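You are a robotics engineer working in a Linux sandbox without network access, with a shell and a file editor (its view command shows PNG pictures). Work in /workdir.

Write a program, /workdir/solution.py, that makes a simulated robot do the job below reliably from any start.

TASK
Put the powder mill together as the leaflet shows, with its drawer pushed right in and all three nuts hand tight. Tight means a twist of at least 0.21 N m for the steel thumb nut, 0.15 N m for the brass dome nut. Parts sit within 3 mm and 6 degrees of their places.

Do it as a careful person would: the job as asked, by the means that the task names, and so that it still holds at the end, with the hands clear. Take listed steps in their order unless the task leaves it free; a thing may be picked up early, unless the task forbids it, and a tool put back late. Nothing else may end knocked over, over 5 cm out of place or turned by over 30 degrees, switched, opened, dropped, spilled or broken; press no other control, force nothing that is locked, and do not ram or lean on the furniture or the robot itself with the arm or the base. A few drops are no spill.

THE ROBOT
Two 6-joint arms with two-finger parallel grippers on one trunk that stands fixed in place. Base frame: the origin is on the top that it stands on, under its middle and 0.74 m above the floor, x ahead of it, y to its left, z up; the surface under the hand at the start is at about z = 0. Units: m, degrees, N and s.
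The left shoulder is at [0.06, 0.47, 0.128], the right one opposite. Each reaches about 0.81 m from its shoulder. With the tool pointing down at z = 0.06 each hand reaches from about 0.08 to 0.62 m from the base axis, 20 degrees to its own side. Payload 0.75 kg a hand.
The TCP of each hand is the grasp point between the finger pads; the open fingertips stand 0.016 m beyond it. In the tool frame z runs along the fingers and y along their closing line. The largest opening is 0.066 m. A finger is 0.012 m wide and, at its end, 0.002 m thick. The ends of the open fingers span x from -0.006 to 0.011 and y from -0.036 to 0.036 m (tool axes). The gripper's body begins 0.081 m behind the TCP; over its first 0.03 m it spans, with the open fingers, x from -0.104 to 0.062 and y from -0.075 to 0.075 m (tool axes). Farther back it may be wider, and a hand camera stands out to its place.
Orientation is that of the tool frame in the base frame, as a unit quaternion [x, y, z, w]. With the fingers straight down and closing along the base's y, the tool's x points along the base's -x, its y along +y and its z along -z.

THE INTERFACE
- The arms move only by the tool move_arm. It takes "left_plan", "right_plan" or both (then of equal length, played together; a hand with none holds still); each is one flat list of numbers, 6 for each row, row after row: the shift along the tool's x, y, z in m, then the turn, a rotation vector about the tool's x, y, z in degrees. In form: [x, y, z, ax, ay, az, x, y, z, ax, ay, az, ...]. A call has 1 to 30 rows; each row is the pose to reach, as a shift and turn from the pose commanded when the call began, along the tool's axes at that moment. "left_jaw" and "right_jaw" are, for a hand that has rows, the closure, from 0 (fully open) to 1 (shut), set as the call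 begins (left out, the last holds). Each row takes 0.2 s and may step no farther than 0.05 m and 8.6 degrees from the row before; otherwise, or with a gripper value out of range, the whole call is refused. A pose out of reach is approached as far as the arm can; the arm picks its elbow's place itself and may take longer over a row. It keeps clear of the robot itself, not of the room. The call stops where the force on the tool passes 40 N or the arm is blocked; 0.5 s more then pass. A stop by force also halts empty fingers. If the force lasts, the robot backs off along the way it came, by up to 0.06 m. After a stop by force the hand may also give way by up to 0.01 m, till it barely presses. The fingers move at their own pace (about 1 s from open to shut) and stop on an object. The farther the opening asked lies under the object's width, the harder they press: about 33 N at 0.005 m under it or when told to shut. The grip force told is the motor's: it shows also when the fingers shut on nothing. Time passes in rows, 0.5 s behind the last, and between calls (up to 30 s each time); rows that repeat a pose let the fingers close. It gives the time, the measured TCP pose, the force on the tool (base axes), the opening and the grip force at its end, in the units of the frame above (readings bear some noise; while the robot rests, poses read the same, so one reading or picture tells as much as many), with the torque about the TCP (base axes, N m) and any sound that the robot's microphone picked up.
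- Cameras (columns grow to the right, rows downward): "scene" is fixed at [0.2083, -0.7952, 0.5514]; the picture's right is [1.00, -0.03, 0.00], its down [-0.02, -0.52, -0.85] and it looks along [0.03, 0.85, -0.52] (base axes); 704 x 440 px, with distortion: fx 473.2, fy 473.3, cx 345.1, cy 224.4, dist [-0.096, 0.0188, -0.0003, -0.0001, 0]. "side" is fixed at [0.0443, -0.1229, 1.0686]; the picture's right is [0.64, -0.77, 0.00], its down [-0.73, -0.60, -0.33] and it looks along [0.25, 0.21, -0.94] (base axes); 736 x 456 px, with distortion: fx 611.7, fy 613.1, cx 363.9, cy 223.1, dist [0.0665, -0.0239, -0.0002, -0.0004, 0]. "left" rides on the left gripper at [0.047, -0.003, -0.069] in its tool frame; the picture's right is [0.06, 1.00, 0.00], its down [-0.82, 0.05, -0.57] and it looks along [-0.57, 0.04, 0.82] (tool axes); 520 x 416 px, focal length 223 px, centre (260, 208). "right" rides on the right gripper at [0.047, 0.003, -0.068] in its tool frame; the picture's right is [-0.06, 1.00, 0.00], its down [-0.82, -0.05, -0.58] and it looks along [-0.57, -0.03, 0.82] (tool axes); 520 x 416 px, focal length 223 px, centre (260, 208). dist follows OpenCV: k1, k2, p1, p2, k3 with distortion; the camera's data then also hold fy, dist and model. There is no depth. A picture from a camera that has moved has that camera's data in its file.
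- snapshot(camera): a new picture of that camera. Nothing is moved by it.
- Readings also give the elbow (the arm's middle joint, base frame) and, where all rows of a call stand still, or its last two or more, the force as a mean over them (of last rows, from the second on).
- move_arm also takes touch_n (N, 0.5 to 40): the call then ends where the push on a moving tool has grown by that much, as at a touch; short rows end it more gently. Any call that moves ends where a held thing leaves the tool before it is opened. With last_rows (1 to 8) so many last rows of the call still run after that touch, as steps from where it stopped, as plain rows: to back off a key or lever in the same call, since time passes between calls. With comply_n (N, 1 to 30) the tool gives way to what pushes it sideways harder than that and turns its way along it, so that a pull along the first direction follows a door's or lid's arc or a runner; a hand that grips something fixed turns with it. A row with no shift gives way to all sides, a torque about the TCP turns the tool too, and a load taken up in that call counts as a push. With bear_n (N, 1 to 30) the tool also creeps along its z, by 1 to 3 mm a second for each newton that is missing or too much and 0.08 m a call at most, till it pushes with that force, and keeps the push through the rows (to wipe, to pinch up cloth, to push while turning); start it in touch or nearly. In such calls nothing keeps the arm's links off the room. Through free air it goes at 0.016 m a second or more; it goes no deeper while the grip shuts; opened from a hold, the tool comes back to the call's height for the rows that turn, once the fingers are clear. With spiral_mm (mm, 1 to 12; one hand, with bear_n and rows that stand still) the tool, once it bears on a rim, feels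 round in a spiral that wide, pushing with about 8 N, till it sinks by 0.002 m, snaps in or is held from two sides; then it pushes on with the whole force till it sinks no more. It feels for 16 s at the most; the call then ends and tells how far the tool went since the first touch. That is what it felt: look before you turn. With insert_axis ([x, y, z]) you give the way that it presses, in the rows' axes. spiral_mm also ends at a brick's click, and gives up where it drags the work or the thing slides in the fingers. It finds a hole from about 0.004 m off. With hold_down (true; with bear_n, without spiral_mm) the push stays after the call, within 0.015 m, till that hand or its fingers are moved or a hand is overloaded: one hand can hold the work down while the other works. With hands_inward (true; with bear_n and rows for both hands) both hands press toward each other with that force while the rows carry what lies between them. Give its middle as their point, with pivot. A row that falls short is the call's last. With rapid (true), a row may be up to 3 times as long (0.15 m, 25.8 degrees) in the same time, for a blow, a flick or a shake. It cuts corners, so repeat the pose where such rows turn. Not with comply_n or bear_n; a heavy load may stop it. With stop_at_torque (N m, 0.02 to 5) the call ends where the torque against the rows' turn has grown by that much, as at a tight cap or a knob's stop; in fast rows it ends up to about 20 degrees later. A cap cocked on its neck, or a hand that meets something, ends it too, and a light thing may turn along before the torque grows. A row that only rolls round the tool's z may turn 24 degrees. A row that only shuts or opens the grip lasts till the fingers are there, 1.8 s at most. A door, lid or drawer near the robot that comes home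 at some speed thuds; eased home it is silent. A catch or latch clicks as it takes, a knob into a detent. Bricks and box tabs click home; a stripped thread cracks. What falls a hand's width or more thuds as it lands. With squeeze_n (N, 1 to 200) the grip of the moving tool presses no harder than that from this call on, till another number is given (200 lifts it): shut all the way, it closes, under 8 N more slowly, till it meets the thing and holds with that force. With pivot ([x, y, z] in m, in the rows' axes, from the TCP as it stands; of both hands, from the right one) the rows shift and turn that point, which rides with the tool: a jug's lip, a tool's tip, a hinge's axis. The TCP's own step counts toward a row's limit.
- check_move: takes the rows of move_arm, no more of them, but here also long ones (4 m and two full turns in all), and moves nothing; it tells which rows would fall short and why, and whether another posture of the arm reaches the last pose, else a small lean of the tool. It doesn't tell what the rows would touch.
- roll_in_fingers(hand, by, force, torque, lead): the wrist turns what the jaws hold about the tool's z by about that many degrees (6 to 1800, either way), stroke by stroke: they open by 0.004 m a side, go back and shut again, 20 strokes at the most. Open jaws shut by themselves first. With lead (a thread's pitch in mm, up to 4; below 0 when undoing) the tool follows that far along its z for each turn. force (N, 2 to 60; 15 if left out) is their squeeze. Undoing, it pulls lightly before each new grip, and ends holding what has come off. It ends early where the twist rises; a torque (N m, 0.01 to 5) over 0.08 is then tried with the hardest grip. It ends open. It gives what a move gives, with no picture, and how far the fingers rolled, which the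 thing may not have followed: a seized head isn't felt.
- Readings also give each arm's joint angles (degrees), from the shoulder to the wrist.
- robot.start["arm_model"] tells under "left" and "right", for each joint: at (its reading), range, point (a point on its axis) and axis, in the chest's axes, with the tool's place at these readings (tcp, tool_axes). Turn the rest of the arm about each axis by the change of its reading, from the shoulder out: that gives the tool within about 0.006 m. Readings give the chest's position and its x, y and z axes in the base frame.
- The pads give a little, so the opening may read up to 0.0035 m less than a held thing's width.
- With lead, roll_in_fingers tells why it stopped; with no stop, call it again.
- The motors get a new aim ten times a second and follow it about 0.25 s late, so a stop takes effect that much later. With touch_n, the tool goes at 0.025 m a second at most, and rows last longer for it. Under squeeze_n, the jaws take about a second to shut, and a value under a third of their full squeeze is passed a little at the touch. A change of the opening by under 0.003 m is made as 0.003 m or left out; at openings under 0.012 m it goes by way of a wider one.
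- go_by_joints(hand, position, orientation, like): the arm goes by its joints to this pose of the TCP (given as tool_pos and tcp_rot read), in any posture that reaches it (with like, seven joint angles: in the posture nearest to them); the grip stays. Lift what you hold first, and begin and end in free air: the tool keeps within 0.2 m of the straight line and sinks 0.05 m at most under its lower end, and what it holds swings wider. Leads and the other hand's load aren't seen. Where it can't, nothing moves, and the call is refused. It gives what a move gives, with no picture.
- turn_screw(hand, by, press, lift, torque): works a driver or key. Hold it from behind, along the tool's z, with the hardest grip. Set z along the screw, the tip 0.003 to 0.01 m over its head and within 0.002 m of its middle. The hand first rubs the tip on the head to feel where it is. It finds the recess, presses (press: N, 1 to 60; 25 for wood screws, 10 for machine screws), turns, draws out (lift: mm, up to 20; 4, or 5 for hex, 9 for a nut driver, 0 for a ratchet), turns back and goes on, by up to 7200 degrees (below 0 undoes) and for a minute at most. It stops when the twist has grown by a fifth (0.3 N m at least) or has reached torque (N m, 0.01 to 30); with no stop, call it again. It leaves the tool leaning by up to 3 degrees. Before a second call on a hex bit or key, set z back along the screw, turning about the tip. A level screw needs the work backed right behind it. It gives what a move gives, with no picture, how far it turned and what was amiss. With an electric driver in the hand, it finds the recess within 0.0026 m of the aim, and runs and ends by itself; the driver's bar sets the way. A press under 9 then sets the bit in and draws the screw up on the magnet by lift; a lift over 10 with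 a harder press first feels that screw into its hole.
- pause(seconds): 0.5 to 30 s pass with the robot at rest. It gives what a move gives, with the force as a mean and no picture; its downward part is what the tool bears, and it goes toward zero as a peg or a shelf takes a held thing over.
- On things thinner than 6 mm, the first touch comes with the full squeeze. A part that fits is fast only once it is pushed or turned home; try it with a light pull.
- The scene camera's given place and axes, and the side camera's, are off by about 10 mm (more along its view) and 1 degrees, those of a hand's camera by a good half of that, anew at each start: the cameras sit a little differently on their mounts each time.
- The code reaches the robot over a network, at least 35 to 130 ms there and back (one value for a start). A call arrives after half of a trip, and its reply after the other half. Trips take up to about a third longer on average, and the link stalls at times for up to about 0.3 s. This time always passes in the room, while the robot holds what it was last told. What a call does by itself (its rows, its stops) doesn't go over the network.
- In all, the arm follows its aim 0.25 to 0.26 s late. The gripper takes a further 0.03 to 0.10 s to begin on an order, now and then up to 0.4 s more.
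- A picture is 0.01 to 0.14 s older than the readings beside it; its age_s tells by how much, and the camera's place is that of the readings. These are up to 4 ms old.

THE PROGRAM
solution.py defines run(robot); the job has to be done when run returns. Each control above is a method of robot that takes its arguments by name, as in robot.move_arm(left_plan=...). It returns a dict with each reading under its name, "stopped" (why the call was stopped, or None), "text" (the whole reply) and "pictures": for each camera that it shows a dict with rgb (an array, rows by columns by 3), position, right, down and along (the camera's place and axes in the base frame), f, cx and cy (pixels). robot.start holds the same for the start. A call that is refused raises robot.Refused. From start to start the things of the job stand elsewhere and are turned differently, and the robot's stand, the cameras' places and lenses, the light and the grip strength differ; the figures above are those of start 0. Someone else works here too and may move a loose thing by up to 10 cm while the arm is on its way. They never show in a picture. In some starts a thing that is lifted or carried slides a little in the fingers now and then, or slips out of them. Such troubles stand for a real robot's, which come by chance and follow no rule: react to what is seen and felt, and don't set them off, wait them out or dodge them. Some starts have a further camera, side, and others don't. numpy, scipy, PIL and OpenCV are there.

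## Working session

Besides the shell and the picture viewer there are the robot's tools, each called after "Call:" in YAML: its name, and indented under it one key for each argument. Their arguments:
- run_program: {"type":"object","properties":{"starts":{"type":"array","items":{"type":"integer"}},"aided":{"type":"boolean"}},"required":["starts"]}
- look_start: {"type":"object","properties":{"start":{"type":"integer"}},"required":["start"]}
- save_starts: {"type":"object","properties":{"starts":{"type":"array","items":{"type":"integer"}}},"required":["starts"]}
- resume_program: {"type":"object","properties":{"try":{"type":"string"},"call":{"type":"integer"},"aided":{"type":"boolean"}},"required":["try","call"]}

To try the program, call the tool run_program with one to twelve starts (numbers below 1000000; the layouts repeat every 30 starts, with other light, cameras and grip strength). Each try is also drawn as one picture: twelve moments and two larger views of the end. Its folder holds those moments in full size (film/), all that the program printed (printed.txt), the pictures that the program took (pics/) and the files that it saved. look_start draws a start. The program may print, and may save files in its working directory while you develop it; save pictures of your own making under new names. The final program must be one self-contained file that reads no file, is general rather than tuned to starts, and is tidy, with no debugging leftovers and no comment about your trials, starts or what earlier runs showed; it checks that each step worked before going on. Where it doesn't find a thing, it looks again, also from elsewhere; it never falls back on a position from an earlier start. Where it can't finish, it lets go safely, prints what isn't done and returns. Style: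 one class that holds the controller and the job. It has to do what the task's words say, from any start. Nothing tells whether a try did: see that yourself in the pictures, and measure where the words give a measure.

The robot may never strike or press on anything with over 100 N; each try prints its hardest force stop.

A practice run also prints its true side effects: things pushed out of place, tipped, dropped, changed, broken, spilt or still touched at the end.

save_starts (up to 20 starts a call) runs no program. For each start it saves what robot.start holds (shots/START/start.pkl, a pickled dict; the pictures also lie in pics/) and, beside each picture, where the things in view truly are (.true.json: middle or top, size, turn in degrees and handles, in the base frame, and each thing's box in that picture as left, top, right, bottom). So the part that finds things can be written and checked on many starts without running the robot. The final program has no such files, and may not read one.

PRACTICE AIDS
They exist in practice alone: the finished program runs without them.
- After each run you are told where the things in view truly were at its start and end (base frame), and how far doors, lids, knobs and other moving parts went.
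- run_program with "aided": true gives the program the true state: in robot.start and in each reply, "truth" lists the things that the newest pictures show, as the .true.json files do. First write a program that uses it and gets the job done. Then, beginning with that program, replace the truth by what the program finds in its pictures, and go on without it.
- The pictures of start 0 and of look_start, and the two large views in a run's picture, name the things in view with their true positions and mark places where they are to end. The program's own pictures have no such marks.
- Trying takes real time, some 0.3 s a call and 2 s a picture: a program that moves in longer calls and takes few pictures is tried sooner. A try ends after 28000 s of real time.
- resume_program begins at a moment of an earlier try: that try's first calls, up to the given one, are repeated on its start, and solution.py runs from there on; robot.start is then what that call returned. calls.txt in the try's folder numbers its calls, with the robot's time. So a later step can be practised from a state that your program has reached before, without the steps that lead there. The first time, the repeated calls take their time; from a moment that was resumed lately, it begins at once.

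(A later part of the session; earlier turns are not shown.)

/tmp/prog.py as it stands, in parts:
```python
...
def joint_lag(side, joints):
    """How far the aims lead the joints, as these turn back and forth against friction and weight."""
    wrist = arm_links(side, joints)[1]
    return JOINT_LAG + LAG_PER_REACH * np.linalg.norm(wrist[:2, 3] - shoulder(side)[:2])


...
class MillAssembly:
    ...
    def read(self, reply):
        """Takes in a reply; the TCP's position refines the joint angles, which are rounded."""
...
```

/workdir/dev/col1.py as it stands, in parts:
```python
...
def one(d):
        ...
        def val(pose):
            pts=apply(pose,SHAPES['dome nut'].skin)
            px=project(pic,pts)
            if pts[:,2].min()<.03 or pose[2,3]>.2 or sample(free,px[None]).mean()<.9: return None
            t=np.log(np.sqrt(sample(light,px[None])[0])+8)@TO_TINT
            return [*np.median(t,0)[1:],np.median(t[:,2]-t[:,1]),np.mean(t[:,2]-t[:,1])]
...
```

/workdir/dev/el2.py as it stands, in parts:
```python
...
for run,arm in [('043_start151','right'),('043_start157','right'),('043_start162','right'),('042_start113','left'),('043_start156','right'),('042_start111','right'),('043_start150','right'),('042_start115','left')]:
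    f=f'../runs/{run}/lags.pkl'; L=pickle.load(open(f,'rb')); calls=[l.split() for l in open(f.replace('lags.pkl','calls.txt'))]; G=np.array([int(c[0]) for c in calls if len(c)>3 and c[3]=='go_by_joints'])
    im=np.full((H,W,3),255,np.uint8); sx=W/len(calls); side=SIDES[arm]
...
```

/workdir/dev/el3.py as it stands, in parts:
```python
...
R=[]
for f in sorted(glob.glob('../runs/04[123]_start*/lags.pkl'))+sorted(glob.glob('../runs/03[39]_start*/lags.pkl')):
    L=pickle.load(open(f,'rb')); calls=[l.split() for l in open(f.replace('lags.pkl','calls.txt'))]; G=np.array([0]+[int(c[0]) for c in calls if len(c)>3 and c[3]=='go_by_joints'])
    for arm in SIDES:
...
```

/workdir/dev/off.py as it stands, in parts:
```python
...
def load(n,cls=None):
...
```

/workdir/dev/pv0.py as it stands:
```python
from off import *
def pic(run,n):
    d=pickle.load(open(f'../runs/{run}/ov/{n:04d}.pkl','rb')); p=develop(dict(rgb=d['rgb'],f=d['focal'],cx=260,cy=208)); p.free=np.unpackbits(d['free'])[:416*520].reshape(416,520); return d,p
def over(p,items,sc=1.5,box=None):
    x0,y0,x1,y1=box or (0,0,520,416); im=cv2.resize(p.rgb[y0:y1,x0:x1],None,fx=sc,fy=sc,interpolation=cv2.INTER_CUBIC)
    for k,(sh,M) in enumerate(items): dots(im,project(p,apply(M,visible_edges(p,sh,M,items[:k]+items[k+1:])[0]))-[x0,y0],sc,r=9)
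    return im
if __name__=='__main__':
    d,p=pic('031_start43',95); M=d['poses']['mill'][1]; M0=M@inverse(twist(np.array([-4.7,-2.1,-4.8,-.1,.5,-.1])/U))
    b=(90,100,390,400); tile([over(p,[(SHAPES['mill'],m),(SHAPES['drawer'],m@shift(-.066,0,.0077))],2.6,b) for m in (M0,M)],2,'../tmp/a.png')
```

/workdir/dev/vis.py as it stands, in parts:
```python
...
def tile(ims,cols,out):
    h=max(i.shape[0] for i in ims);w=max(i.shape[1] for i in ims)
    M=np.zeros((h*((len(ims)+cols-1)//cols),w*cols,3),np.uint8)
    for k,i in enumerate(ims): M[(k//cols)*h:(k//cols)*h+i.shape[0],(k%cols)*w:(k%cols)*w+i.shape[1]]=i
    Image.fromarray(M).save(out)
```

```bash
cd /workdir/dev; cat >> col1.py <<'E'
print(sorted([(r[5][8:],r[0],round(float(r[2]),2)) for r in R if r[0] and r[2]<.75]))
E
python col1.py | tail -1; grep '^!!' ../runs/041_start94/log.txt
```

```text
[('033_start57/ov/0711.pkl', 1, 0.53), ('033_start57/ov/0738.pkl', 1, 0.11), ('033_start57/ov/0754.pkl', 1, 0.13), ('033_start57/ov/0759.pkl', 1, 0.14), ('033_start57/ov/0773.pkl', 1, 0.12), ('033_start57/ov/0778.pkl', 1, 0.12), ('033_start57/ov/0792.pkl', 1, 0.12), ('033_start57/ov/0797.pkl', 1, 0.13), ('033_start57/ov/0809.pkl', 1, 0.12), ('033_start57/ov/0814.pkl', 1, 0.13), ('033_start57/ov/0826.pkl', 1, 0.16), ('033_start57/ov/0831.pkl', 1, 0.16), ('033_start60/ov/0615.pkl', 1, 0.66), ('033_start63/ov/0565.pkl', 1, 0.69), ('033_start71/ov/0527.pkl', 1, 0.74), ('039_start87/ov/0769.pkl', 1, 0.36), ('039_start88/ov/0640.pkl', 1, 0.28), ('041_start94/ov/0798.pkl', 2, 0.26), ('041_start94/ov/0800.pkl', 2, 0.26), ('041_start94/ov/0842.pkl', 2, 0.26), ('041_start94/ov/0845.pkl', 2, 0.27), ('041_start94/ov/0887.pkl', 1, 0.26), ('041_start94/ov/0890.pkl', 2, 0.27), ('041_start94/ov/0933.pkl', 1, 0.21), ('041_start94/ov/0936.pkl',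 2, 0.21), ('041_start97/ov/0592.pkl', 1, 0.66), ('041_start98/ov/0620.pkl', 1, 0.49), ('041_start99/ov/0728.pkl', 1, 0.39), ('042_start109/ov/0557.pkl', 1, 0.64), ('042_start117/ov/0626.pkl', 1, 0.56), ('043_start118/ov/0549.pkl', 1, 0.51), ('043_start158/ov/0566.pkl', 1, 0.67), ('043_start160/ov/0793.pkl', 1, 0.75)]
!! #609 put in the dome nut: the dome nut is not on its seat
!! #620 put in the dome nut: the fingers missed the dome nut
!! #664 put in the dome nut: the fingers missed the dome nut
!! #712 put in the dome nut: the fingers missed the dome nut
!! #758 put in the dome nut: the fingers missed the dome nut
!! #802 put in the dome nut: the fingers missed the dome nut
!! #847 put in the dome nut: the fingers missed the dome nut
!! #892 put in the dome nut: the fingers missed the dome nut
!! #939 put in the dome nut: the fingers missed the dome nut
!! calls 943 steps 14 wall 1825 cpu 145 {'go_by_joints': (30, 39), 'snapshot': (263, 142), 'move_arm': (650, 1343)}
```

```bash
cd /workdir/dev; python - <<'E'
from pv0 import *
ims=[]
for r,n in(('039_start87',769),('039_start88',640),('041_start98',620),('041_start99',728),('042_start117',626),('043_start118',549),('041_start94',887),('033_start57',711)):
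    d,p=pic(r,n); ims.append(over(p,[(SHAPES['dome nut'],d['poses']['dome nut'][1])],.9))
tile(ims,4,'../tmp/a.png')
E
```

```text
Traceback (most recent call last):
  File "<stdin>", line 4, in <module>
  File "/workdir/dev/pv0.py", line 5, in over
    x0,y0,x1,y1=box or (0,0,520,416); im=cv2.resize(p.rgb[y0:y1,x0:x1],None,fx=sc,fy=sc,interpolation=cv2.INTER_CUBIC)
                                                    ^^^^^
AttributeError: 'types.SimpleNamespace' object has no attribute 'rgb'
```

View /workdir/tmp/a.png

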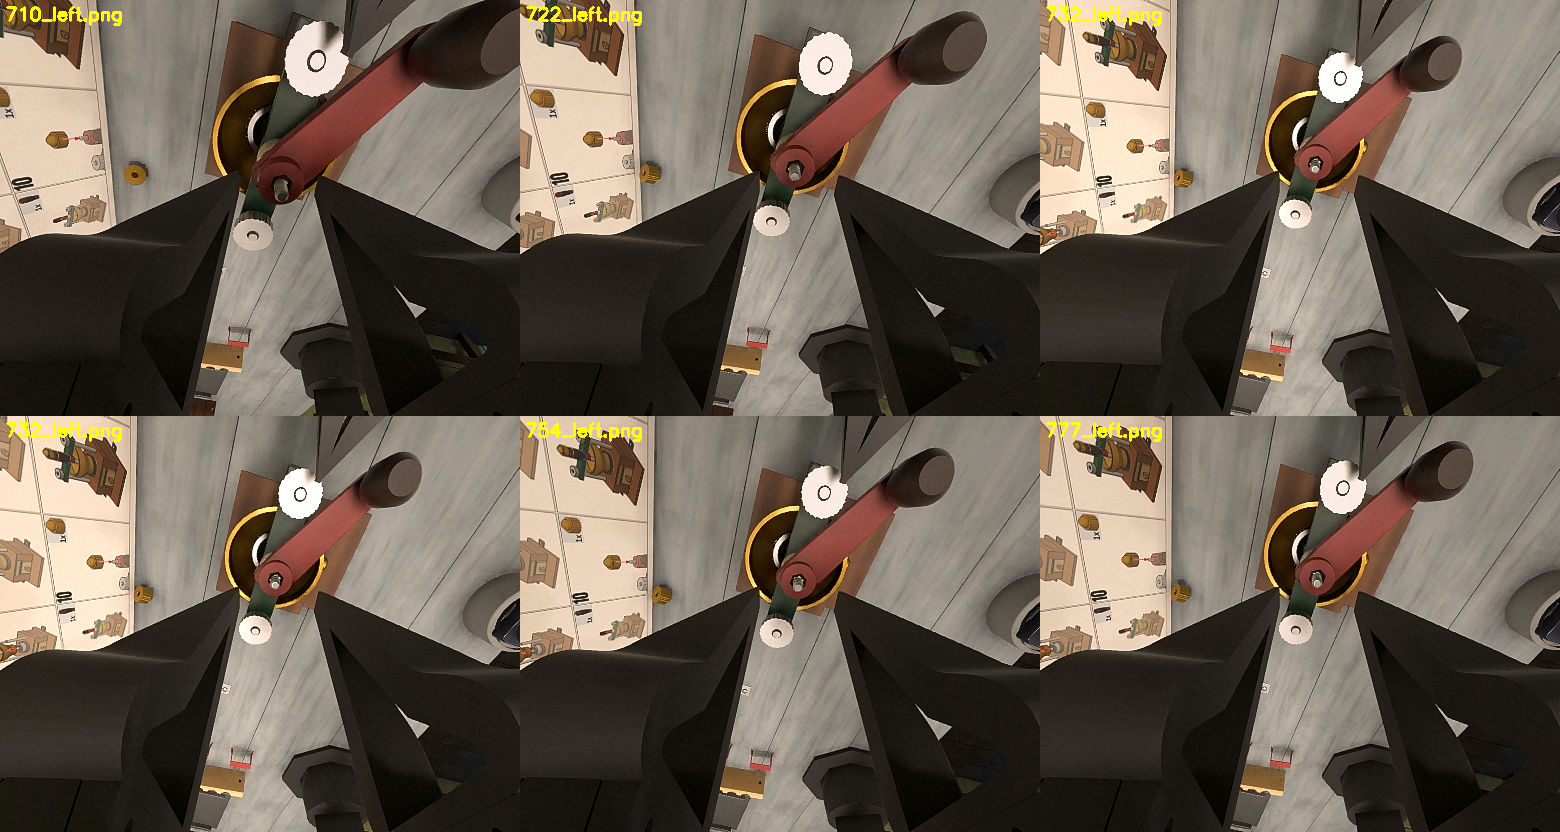

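```bash
cd /workdir/dev; sed -i "s/; return d,p$/; p.rgb=d['rgb']; return d,p/" pv0.py; python - <<'E'
from pv0 import *
ims=[]
for r,n in(('039_start87',769),('039_start88',640),('041_start98',620),('041_start99',728),('042_start117',626),('043_start118',549),('041_start94',887),('033_start57',711)):
    d,p=pic(r,n); ims.append(over(p,[(SHAPES['dome nut'],d['poses']['dome nut'][1])],.75))
tile(ims,4,'../tmp/a.png')
E
```

```text
(no output)
```

View /workdir/tmp/a.png

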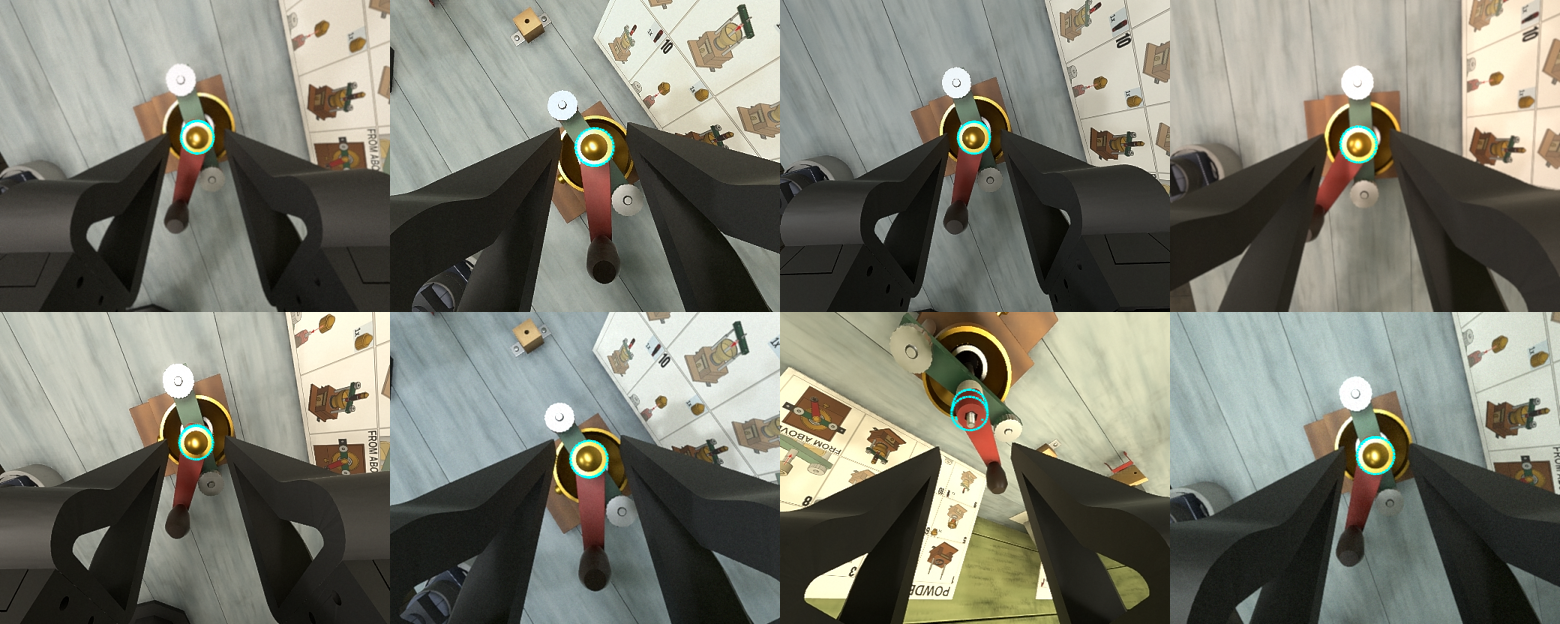

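```bash
cd /workdir/dev; sed -i "s/pts=apply(pose,SHAPES\['dome nut'\].skin)/pts=apply(pose,SHAPES['dome nut'].skin*[.6,.6,1])/" col1.py; python col1.py | cut -c1-1500
```

```text
0 111
[[-0.1  -0.1  -0.06  0.46  0.75  0.82  0.84]
 [-0.03 -0.03  0.01  0.09  0.16  0.26  0.27]
 [-0.65 -0.63 -0.6  -0.34  0.09  0.12  0.13]
 [-0.5  -0.49 -0.45 -0.24  0.    0.06  0.06]]
1 1128
[[ 0.    0.18  0.22  0.27  0.31  0.37  0.77]
 [ 0.1   0.22  1.08  1.19  1.3   1.41  1.45]
 [-0.51 -0.01  0.82  0.91  1.    1.08  1.14]
 [-0.33 -0.02  0.81  0.91  0.98  1.04  1.11]]
2 247
[[ 0.17  0.17  0.21  0.25  0.32  0.79  0.82]
 [ 0.21  0.26  1.07  1.16  1.23  1.34  1.4 ]
 [-0.54 -0.52  0.82  0.89  0.97  1.08  1.08]
 [-0.37 -0.35  0.8   0.89  0.97  1.08  1.1 ]]
[(np.float32(-0.37), 2, '../runs/041_start94/ov/0800.pkl'), (np.float32(-0.36), 2, '../runs/041_start94/ov/0845.pkl'), (np.float32(-0.35), 2, '../runs/041_start94/ov/0798.pkl'), (np.float32(-0.35), 2, '../runs/041_start94/ov/0890.pkl'), (np.float32(-0.34), 2, '../runs/041_start94/ov/0842.pkl'), (np.float32(-0.33), 1, '../runs/041_start94/ov/0887.pkl'), (np.float32(-0.26), 1, '../runs/041_start94/ov/0933.pkl'), (np.float32(-0.23), 2, '../runs/041_start94/ov/0936.pkl')]
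[('033_start57/ov/0738.pkl', 1, 0.13), ('033_start57/ov/0754.pkl', 1, 0.1), ('033_start57/ov/0759.pkl', 1, 0.11), ('033_start57/ov/0773.pkl', 1, 0.11), ('033_start57/ov/0778.pkl', 1, 0.11), ('033_start57/ov/0792.pkl', 1, 0.11), ('033_start57/ov/0797.pkl', 1, 0.11), ('033_start57/ov/0809.pkl', 1, 0.11), ('033_start57/ov/0814.pkl', 1, 0.11), ('033_start57/ov/0826.pkl', 1, 0.14), ('033_start57/ov/0831.pkl', 1, 0.14), ('041_start94/ov/0798.pkl', 2, 0.25), ('041_start94/ov/0800.pkl', 2, 0.26), ('041_start94/ov/0842.pkl', 2, 0.26), ('041_start94/ov/0845.pkl', 2, 0.28), ('041_start94/ov/0887.pkl', 1, 0.26), ('041_start94/ov/0890.pkl', 2, 0.27), ('041_start94/ov/0933.pkl', 1, 0.21), ('041_start94/ov/0936.pkl', 2, 0.21)]
```

```bash
cd /workdir/dev; cat > el4.py <<'E'
from pv0 import *
import sys
for run in sys.argv[1:]:
    f=f'../runs/{run}/lags.pkl'; L=pickle.load(open(f,'rb')); calls=[l.split() for l in open(f.replace('lags.pkl','calls.txt'))]; G=np.array([0]+[int(c[0]) for c in calls if len(c)>3 and c[3]=='go_by_joints'])
    print(run)
    for r in L:
        if r['j1'][2]<42 and r['n']>500:
            lo,hi=joint_lag(SIDES[r['arm']],r['j1'])[:,2]; q0,q1,aim=r['j0'][2],r['j1'][2],r['aim'][2]
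            mv=q1-q0; imp=f'{aim-q1-(hi if mv>0 else lo):5.2f}' if abs(mv)>.1 else f'({aim-q1-hi:.1f},{aim-q1-lo:.1f})'
            print(r['n'],r['arm'][0],'F' if r['free'] else '-',f"q0 {q0:.1f} goal {r['goal'][2]:.1f} q1 {q1:.1f} d {imp} roll {r['j1'][5]:.0f} sync {G[G<r['n']].max()} other",np.round(np.delete(r['goal']-r['j1'],2),1))
E
python el4.py 033_start57 042_start117 | cut -c1-130 | head -120
```

```text
033_start57
668 r F q0 84.7 goal 31.8 q1 31.2 d  0.59 roll 3 sync 609 other [-0.1 -0.2 -0.1 -0.5  0. ]
670 r F q0 31.2 goal 35.5 q1 34.8 d  0.68 roll 3 sync 609 other [-0.  -0.3 -0.1 -0.5  0. ]
672 r F q0 34.8 goal 40.4 q1 41.4 d -0.78 roll 3 sync 609 other [-0.1  0.5  0.3  0.6 -0.2]
673 r F q0 41.4 goal 41.4 q1 41.6 d -0.72 roll 3 sync 609 other [ 0.  -0.   0.   0.2  0. ]
674 r F q0 41.6 goal 41.6 q1 41.6 d (-0.5,0.6) roll 3 sync 609 other [-0.  -0.   0.1  0.   0. ]
676 r - q0 41.6 goal 41.6 q1 41.6 d (-0.5,0.6) roll 3 sync 609 other [-0.  -0.2 -0.1 -0.2  0. ]
677 r - q0 41.6 goal 41.6 q1 41.6 d (-0.5,0.6) roll 3 sync 609 other [-0.   0.1 -0.1  0.1  0. ]
678 r - q0 41.6 goal 41.6 q1 41.7 d (-0.6,0.5) roll 3 sync 609 other [-0.   0.1 -0.1  0.2  0. ]
679 r - q0 41.7 goal 41.7 q1 41.7 d (-0.5,0.6) roll 3 sync 609 other [ 0.   0.1 -0.1  0.1  0. ]
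680 r - q0 41.7 goal 41.7 q1 41.8 d -0.63 roll 3 sync 609 other [ 0.   0.1 -0.1  0.2  0. ]
685 r F q0 47.2 goal 36.0 q1 36.4 d -0.35 roll 3 sync 609 other [-0.1  0.3  0.2  0.3 -0.1]
042_start117
580 r F q0 83.8 goal 29.3 q1 29.9 d -0.81 roll 2 sync 521 other [ 0.2  0.3 -0.3  0.2  0.4]
582 r F q0 29.9 goal 35.4 q1 36.6 d -1.04 roll 3 sync 521 other [-0.   0.4 -0.   0.8 -0.2]
583 r F q0 36.6 goal 36.6 q1 36.8 d -0.97 roll 3 sync 521 other [ 0.   0.2 -0.1  0.4  0. ]
584 r F q0 36.8 goal 36.8 q1 37.6 d -1.55 roll 3 sync 521 other [-0.   0.1  0.   0.5  0. ]
585 r F q0 37.6 goal 37.6 q1 37.6 d (-0.8,0.3) roll 3 sync 521 other [ 0.  -0.3 -0.   0.   0. ]
586 r F q0 37.6 goal 37.6 q1 37.6 d (-0.8,0.3) roll 3 sync 521 other [0.  0.1 0.  0.1 0. ]
588 r F q0 37.6 goal 40.3 q1 40.1 d  0.02 roll 3 sync 521 other [-0.   0.1  0.1 -0.1 -0.1]
589 r F q0 40.1 goal 40.1 q1 40.0 d (-0.7,0.4) roll 3 sync 521 other [ 0.  -0.1  0.  -0.1  0. ]
591 r - q0 40.0 goal 40.0 q1 39.9 d  0.49 roll 3 sync 521 other [-0.  -0.3  0.1 -0.3  0. ]
592 r - q0 39.9 goal 39.9 q1 39.9 d (-0.7,0.4) roll 3 sync 521 other [-0.  -0.1  0.1  0.1  0. ]
593 r - q0 39.9 goal 39.9 q1 39.4 d  0.84 roll 3 sync 521 other [-0.  -0.4 -0.1 -0.5  0. ]
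600 r F q0 43.6 goal 34.2 q1 34.0 d -0.10 roll 3 sync 521 other [-0.  -0.   0.  -0.2  0. ]
628 l F q0 102.4 goal 35.0 q1 34.2 d  0.94 roll 160 sync 521 other [ 0.  -0.4 -0.2 -0.4  0.4]
635 l F q0 34.5 goal 36.6 q1 36.8 d -0.01 roll 160 sync 521 other [ 0.1 -0.1  0.   0.3  0. ]
636 l F q0 36.8 goal 36.8 q1 35.9 d  1.67 roll 160 sync 521 other [ 0.  -0.3  0.2 -0.7 -0.1]
638 l - q0 35.8 goal 35.8 q1 35.9 d (-0.4,0.7) roll 160 sync 521 other [-0.   0.1  0.   0.1 -0.1]
643 l F q0 36.0 goal 36.0 q1 35.9 d (-0.3,0.8) roll 160 sync 521 other [ 0.  -0.   0.1  0.1 -0.2]
645 l - q0 36.0 goal 36.0 q1 36.3 d -0.63 roll 160 sync 521 other [ 0.   0.2 -0.1  0.3  0. ]
650 l F q0 36.6 goal 36.6 q1 36.4 d  0.96 roll 160 sync 521 other [-0.   0.3  0.   0.1  0. ]
651 l F q0 36.4 goal 36.4 q1 36.4 d (-0.3,0.8) roll 160 sync 521 other [-0.  -0.3  0.1  0.2  0. ]
652 l F q0 36.4 goal 36.4 q1 37.0 d -0.93 roll 160 sync 521 other [ 0.   0.6 -0.   0.4  0. ]
653 l F q0 37.0 goal 37.0 q1 37.7 d -1.08 roll 160 sync 521 other [-0.   0.3 -0.1  0.8  0. ]
655 l - q0 37.8 goal 37.8 q1 37.8 d (-0.3,0.8) roll 160 sync 521 other [-0.   0.1 -0.   0.1  0. ]
658 l F q0 39.1 goal 36.7 q1 37.4 d -0.43 roll -160 sync 521 other [-0.1  0.3 -0.   0.7 -0.1]
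661 l F q0 36.4 goal 36.4 q1 36.5 d -0.55 roll 160 sync 521 other [-0.   0.  -0.2  0.  -0.2]
663 l - q0 37.0 goal 37.0 q1 36.8 d  0.85 roll 160 sync 521 other [-0.   0.  -0.  -0.2  0. ]
666 l F q0 36.8 goal 36.8 q1 36.4 d  1.07 roll -159 sync 521 other [-0.  -0.2  0.1 -0.3  0. ]
669 l F q0 37.0 goal 37.0 q1 36.7 d  0.96 roll 160 sync 521 other [-0.  -0.   0.1 -0.1 -0.4]
671 l - q0 37.0 goal 37.0 q1 37.2 d -0.64 roll 160 sync 521 other [0.  0.2 0.  0.2 0. ]
677 l F q0 37.6 goal 37.6 q1 37.6 d (-0.4,0.7) roll -144 sync 674 other [ 0.  -0.   0.2 -0.4  0. ]
678 l F q0 37.6 goal 37.6 q1 37.7 d (-0.5,0.6) roll -144 sync 674 other [-0.   0.   0.1  0.3  0. ]
681 l F q0 37.2 goal 37.2 q1 37.3 d -0.57 roll 160 sync 674 other [-0.  -0.  -0.   0.2 -0.1]
683 l - q0 37.1 goal 37.1 q1 37.1 d (-0.5,0.7) roll 159 sync 674 other [0.  0.1 0.  0.  0. ]
692 l F q0 38.1 goal 38.1 q1 38.2 d -0.56 roll -165 sync 686 other [ 0.   0.  -0.1 -0.   0. ]
695 l F q0 38.2 goal 36.0 q1 35.4 d  0.74 roll 160 sync 686 other [ 0.1 -0.2 -0.3 -0.4  0. ]
697 l - q0 34.7 goal 34.7 q1 34.0 d  1.45 roll 160 sync 686 other [-0.  -0.5 -0.  -0.5  0. ]
714 l F q0 34.8 goal 34.8 q1 34.4 d  1.15 roll -40 sync 700 other [ 0.   0.   0.  -0.3 -0.1]
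717 l F q0 34.7 goal 36.2 q1 36.8 d -0.53 roll 160 sync 700 other [ 0.2  0.3 -0.2  0.4  0.2]
719 l - q0 37.0 goal 37.0 q1 37.1 d (-0.5,0.6) roll 160 sync 700 other [-0.   0.2 -0.   0.1  0. ]
724 l F q0 36.2 goal 36.2 q1 36.6 d -0.83 roll 160 sync 700 other [ 0.   0.2 -0.1  0.3 -0.2]
726 l - q0 36.6 goal 36.6 q1 36.6 d (-0.4,0.7) roll 160 sync 700 other [-0.   0.1 -0.   0.   0. ]
734 l F q0 36.5 goal 36.5 q1 36.5 d (-0.5,0.7) roll 160 sync 729 other [ 0.  -0.2 -0.2  0.1 -0.2]
736 l - q0 37.1 goal 37.1 q1 36.9 d  0.87 roll 160 sync 729 other [-0.   0.  -0.  -0.1  0. ]
744 l F q0 35.9 goal 36.5 q1 36.7 d -0.22 roll 160 sync 739 other [ 0.1  0.   0.   0.  -0.2]
746 l - q0 36.5 goal 36.5 q1 36.2 d  0.96 roll 160 sync 739 other [ 0.  -0.2  0.  -0.2  0. ]
754 l F q0 35.4 goal 36.5 q1 36.5 d -0.07 roll 160 sync 749 other [-0.   0.1 -0.  -0.3 -0.2]
755 l F q0 36.5 goal 36.5 q1 36.9 d -0.81 roll 160 sync 749 other [-0.   0.   0.1  0.4  0. ]
757 l - q0 36.9 goal 36.9 q1 36.8 d (-0.4,0.7) roll 160 sync 749 other [ 0.   0.1 -0.1 -0.1  0. ]
767 l F q0 36.9 goal 36.9 q1 36.6 d  0.95 roll 160 sync 760 other [ 0.   0.  -0.2 -0.2 -0.1]
769 l - q0 37.0 goal 37.0 q1 36.2 d  1.44 roll 160 sync 760 other [-0.  -0.3 -0.  -0.5  0. ]
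780 l F q0 35.6 goal 35.6 q1 35.4 d  0.81 roll 160 sync 772 other [ 0.  -0.2  0.2 -0.2  0. ]
782 l - q0 35.5 goal 35.5 q1 35.4 d  0.76 roll 160 sync 772 other [0. 0. 0. 0. 0.]
792 l F q0 35.7 goal 35.2 q1 35.6 d -0.16 roll 125 sync 785 other [ 0.   0.3 -0.1  0.2 -0. ]
795 l F q0 35.6 goal 35.1 q1 34.0 d  1.26 roll 160 sync 785 other [-0.1 -0.3  0.2 -0.6 -0. ]
799 l F q0 33.9 goal 34.4 q1 34.6 d -0.32 roll 35 sync 785 other [ 0.1  0.  -0.1 -0.1  0.2]
800 l F q0 34.6 goal 34.6 q1 34.4 d  0.86 roll 35 sync 785 other [ 0.  -0.2  0.1 -0.3  0. ]
802 l - q0 34.0 goal 34.0 q1 34.2 d -0.64 roll 35 sync 785 other [-0.   0.2  0.1  0.1  0. ]
805 l F q0 33.9 goal 35.6 q1 35.1 d  0.34 roll -35 sync 785 other [ 0.  -0.6  0.1 -0.4 -0.1]
```

```bash
cd /workdir; cat > solution.py <<'E'
def run(robot):
    def show(tag,rs): print(tag,[(r['left_joint angles'][3]) for r in rs],[round(r['left_tool_pos'][2]*1000,1) for r in rs])
    show('start',[robot.start])
    show('pause',[robot.pause(seconds=2) for _ in range(8)])
    show('zero',[robot.move_arm(left_plan=[0]*6) for _ in range(12)])
    show('jaw',[robot.move_arm(left_plan=[0]*6,left_jaw=.3+.15*(k%2)) for k in range(8)])
    show('tiny',[robot.move_arm(left_plan=[0,0,(-1)**k*1e-4,0,0,0]) for k in range(14)])
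    show('roll',[robot.move_arm(left_plan=[0,0,0,0,0,(-1)**k*5]) for k in range(14)])
    show('1mm',[robot.move_arm(left_plan=[0,0,(-1)**k*1e-3,0,0,0]) for k in range(14)])
    show('3mm',[robot.move_arm(left_plan=[0,0,(-1)**k*3e-3,0,0,0]) for k in range(14)])
    show('zero',[robot.move_arm(left_plan=[0]*6) for _ in range(12)])
E
```

```text
(no output)
```

Call:
resume_program:
  try: "046_start1017"
  call: 643

```text
start 1017: the program ran to its end; ended at 916 s after 96 calls; force stops 0; side effects: none; picture: runs/052_start1017/film.png
truly, at the start (base frame, m): powder drawer middle [0.197, 0.171, 0.017], turned -84.0 degrees; ring burr middle [0.208, -0.048, 0.011], turned 20.0 degrees; burr spindle middle [0.384, 0.288, 0.078], turned -90.0 degrees; brass hopper middle [0.438, 0.089, 0.027], turned -127.0 degrees; green bridge bar middle [0.378, -0.321, 0.006], turned 21.0 degrees; cream spacer collar middle [0.217, -0.308, 0.009], turned -132.0 degrees; red crank middle [0.394, -0.137, 0.022], turned -178.0 degrees; steel thumb nut middle [0.223, 0.033, 0.007], turned 101.0 degrees; steel thumb nut middle [0.188, -0.196, 0.007], turned -46.0 degrees; brass dome nut middle [0.483, -0.201, 0.011], turned 8.0 degrees; mill leaflet middle [0.624, 0.041, 0.133], turned -89.0 degrees
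truly, at the end (base frame, m): powder drawer middle [0.325, 0.014, 0.025], turned -91.0 degrees; ring burr middle [0.343, 0.012, 0.073], turned 5.0 degrees; burr spindle middle [0.342, 0.013, 0.12], turned -120.0 degrees; brass hopper middle [0.343, 0.012, 0.097], turned -164.0 degrees; green bridge bar middle [0.343, 0.013, 0.136], turned -90.0 degrees; cream spacer collar middle [0.342, 0.013, 0.151], turned 77.0 degrees; red crank middle [0.323, -0.02, 0.181], turned -120.0 degrees; steel thumb nut middle [0.342, -0.039, 0.149], turned 58.0 degrees; steel thumb nut middle [0.342, 0.065, 0.149], turned 152.0 degrees; brass dome nut middle [0.342, 0.013, 0.195], turned 156.0 degrees; mill leaflet middle [0.624, 0.041, 0.133], turned -89.0 degrees
start [34.5] [226.2]
pause [34.5, 34.5, 34.5, 34.5, 34.5, 34.5, 34.5, 34.5] [226.2, 226.2, 226.2, 226.2, 226.2, 226.2, 226.2, 226.2]
zero [34.5, 34.5, 34.5, 34.5, 34.5, 34.5, 34.5, 34.5, 34.5, 34.5, 34.5, 34.5] [226.2, 226.2, 226.2, 226.2, 226.2, 226.2, 226.2, 226.2, 226.2, 226.2, 226.2, 226.2]
jaw [34.6, 35.2, 35.2, 35.2, 35.2, 35.2, 35.2, 35.2] [226.2, 223.1, 223.1, 223.1, 223.1, 223.1, 223.1, 223.1]
tiny [35.2, 34.6, 34.6, 34.6, 34.6, 34.6, 34.6, 34.6, 34.6, 34.6, 34.6, 34.6, 34.6, 34.6] [223.1, 225.7, 225.8, 225.8, 225.8, 225.8, 225.8, 225.8, 225.8, 225.8, 225.8, 225.8, 225.8, 225.8]
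roll [34.8, 34.8, 34.8, 34.8, 34.9, 34.6, 34.8, 34.8, 34.9, 35.0, 34.9, 34.9, 34.6, 34.7] [224.9, 224.9, 224.9, 224.9, 224.6, 226.0, 224.5, 224.5, 224.2, 224.0, 224.0, 224.0, 225.8, 225.7]
1mm [34.9, 34.9, 34.9, 34.9, 35.2, 35.3, 35.3, 34.7, 34.9, 35.2, 35.2, 35.2, 35.2, 35.2] [224.7, 224.7, 224.7, 224.7, 223.3, 222.6, 222.6, 225.0, 224.5, 222.9, 222.9, 222.9, 222.9, 222.9]
3mm [35.8, 35.8, 35.6, 35.7, 35.8, 35.7, 35.7, 35.7, 35.9, 35.8, 35.8, 35.5, 36.2, 36.0] [220.1, 219.9, 221.1, 220.4, 220.4, 220.6, 220.6, 220.6, 219.5, 219.9, 220.0, 221.4, 218.0, 218.5]
zero [35.9, 35.9, 35.9, 35.9, 35.9, 35.9, 35.9, 35.9, 35.9, 35.9, 35.9, 35.9] [218.9, 218.9, 218.9, 218.9, 218.9, 218.9, 218.9, 218.9, 218.9, 218.9, 218.9, 218.9]
```

```bash
cd /workdir/dev; python - <<'E'
exec(open('el3.py').read().split('def sim')[0])
def sim(gs,gm,decay=1,lim=55,clip=2.5,trim=True):
    out=[]
    for S in R:
        d=0
        for n,q0,goal,prev,aim,q1,lo,hi,tl,th,g,far in S:
            if trim: lo+=tl; hi+=th
            start=q0 if abs(goal-q0)<8 or goal==prev else goal-3*np.sign(goal-prev)
            pred=np.clip(start,aim-d-hi,aim-d-lo); e=pred-q1; still=abs(goal-q0)<.06
            out.append((q1,e,far,still)); d=np.clip(decay*d+(gs if still else gm)*e,-clip,clip)*(q1<lim)
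    o=np.array(out); s=''
    for a,b in((24,40),(40,55),(55,80)):
        for st in(1,0):
            m=(o[:,0]>=a)&(o[:,0]<b)&(o[:,2]<8)&(o[:,3]==st); s+=f' | {a}{"ms"[st]} {np.sqrt(np.mean(o[m,1]**2)):.2f} {np.percentile(abs(o[m,1]),99):.2f}'
    return s
print('now            ',sim(0,0))
for decay in(1,.85,.7,.5):
  for gs in(.5,1):
    for gm in(.25,.5): print(f'{decay:4} {gs:4} {gm:4} ',sim(gs,gm,decay))
E
```

```text
now              | 24s 0.67 2.16 | 24m 0.71 2.56 | 40s 0.33 1.56 | 40m 0.63 2.11 | 55s 0.12 0.46 | 55m 0.26 0.71
   1  0.5 0.25   | 24s 0.47 1.43 | 24m 0.74 2.32 | 40s 0.24 0.79 | 40m 0.40 1.24 | 55s 0.12 0.46 | 55m 0.26 0.79
   1  0.5  0.5   | 24s 0.46 1.33 | 24m 0.74 2.50 | 40s 0.24 0.79 | 40m 0.41 1.18 | 55s 0.12 0.46 | 55m 0.27 0.83
   1    1 0.25   | 24s 0.48 1.43 | 24m 0.76 2.32 | 40s 0.26 0.93 | 40m 0.44 1.27 | 55s 0.12 0.46 | 55m 0.26 0.79
   1    1  0.5   | 24s 0.48 1.43 | 24m 0.76 2.35 | 40s 0.25 0.84 | 40m 0.44 1.28 | 55s 0.12 0.46 | 55m 0.27 0.82
0.85  0.5 0.25   | 24s 0.52 1.58 | 24m 0.69 2.23 | 40s 0.26 0.99 | 40m 0.37 1.06 | 55s 0.12 0.46 | 55m 0.26 0.73
0.85  0.5  0.5   | 24s 0.51 1.51 | 24m 0.70 2.32 | 40s 0.26 1.00 | 40m 0.37 1.06 | 55s 0.12 0.46 | 55m 0.26 0.78
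0.85    1 0.25   | 24s 0.50 1.50 | 24m 0.73 2.22 | 40s 0.26 0.93 | 40m 0.40 1.20 | 55s 0.12 0.46 | 55m 0.26 0.73
0.85    1  0.5   | 24s 0.50 1.48 | 24m 0.73 2.35 | 40s 0.26 0.94 | 40m 0.40 1.18 | 55s 0.12 0.46 | 55m 0.26 0.78
 0.7  0.5 0.25   | 24s 0.57 1.81 | 24m 0.67 2.05 | 40s 0.29 1.23 | 40m 0.38 1.08 | 55s 0.12 0.46 | 55m 0.26 0.71
 0.7  0.5  0.5   | 24s 0.55 1.71 | 24m 0.68 2.33 | 40s 0.28 1.14 | 40m 0.38 1.05 | 55s 0.12 0.46 | 55m 0.26 0.78
 0.7    1 0.25   | 24s 0.53 1.75 | 24m 0.71 2.22 | 40s 0.28 1.13 | 40m 0.38 1.14 | 55s 0.12 0.46 | 55m 0.26 0.71
 0.7    1  0.5   | 24s 0.53 1.73 | 24m 0.72 2.40 | 40s 0.27 1.11 | 40m 0.39 1.11 | 55s 0.12 0.46 | 55m 0.26 0.78
 0.5  0.5 0.25   | 24s 0.62 1.89 | 24m 0.66 2.07 | 40s 0.32 1.41 | 40m 0.41 1.16 | 55s 0.12 0.46 | 55m 0.26 0.71
 0.5  0.5  0.5   | 24s 0.60 1.83 | 24m 0.68 2.36 | 40s 0.31 1.35 | 40m 0.41 1.08 | 55s 0.12 0.46 | 55m 0.26 0.78
 0.5    1 0.25   | 24s 0.58 2.00 | 24m 0.69 2.10 | 40s 0.30 1.27 | 40m 0.39 1.10 | 55s 0.12 0.46 | 55m 0.26 0.71
 0.5    1  0.5   | 24s 0.57 1.91 | 24m 0.71 2.36 | 40s 0.30 1.30 | 40m 0.39 1.07 | 55s 0.12 0.46 | 55m 0.26 0.78
```

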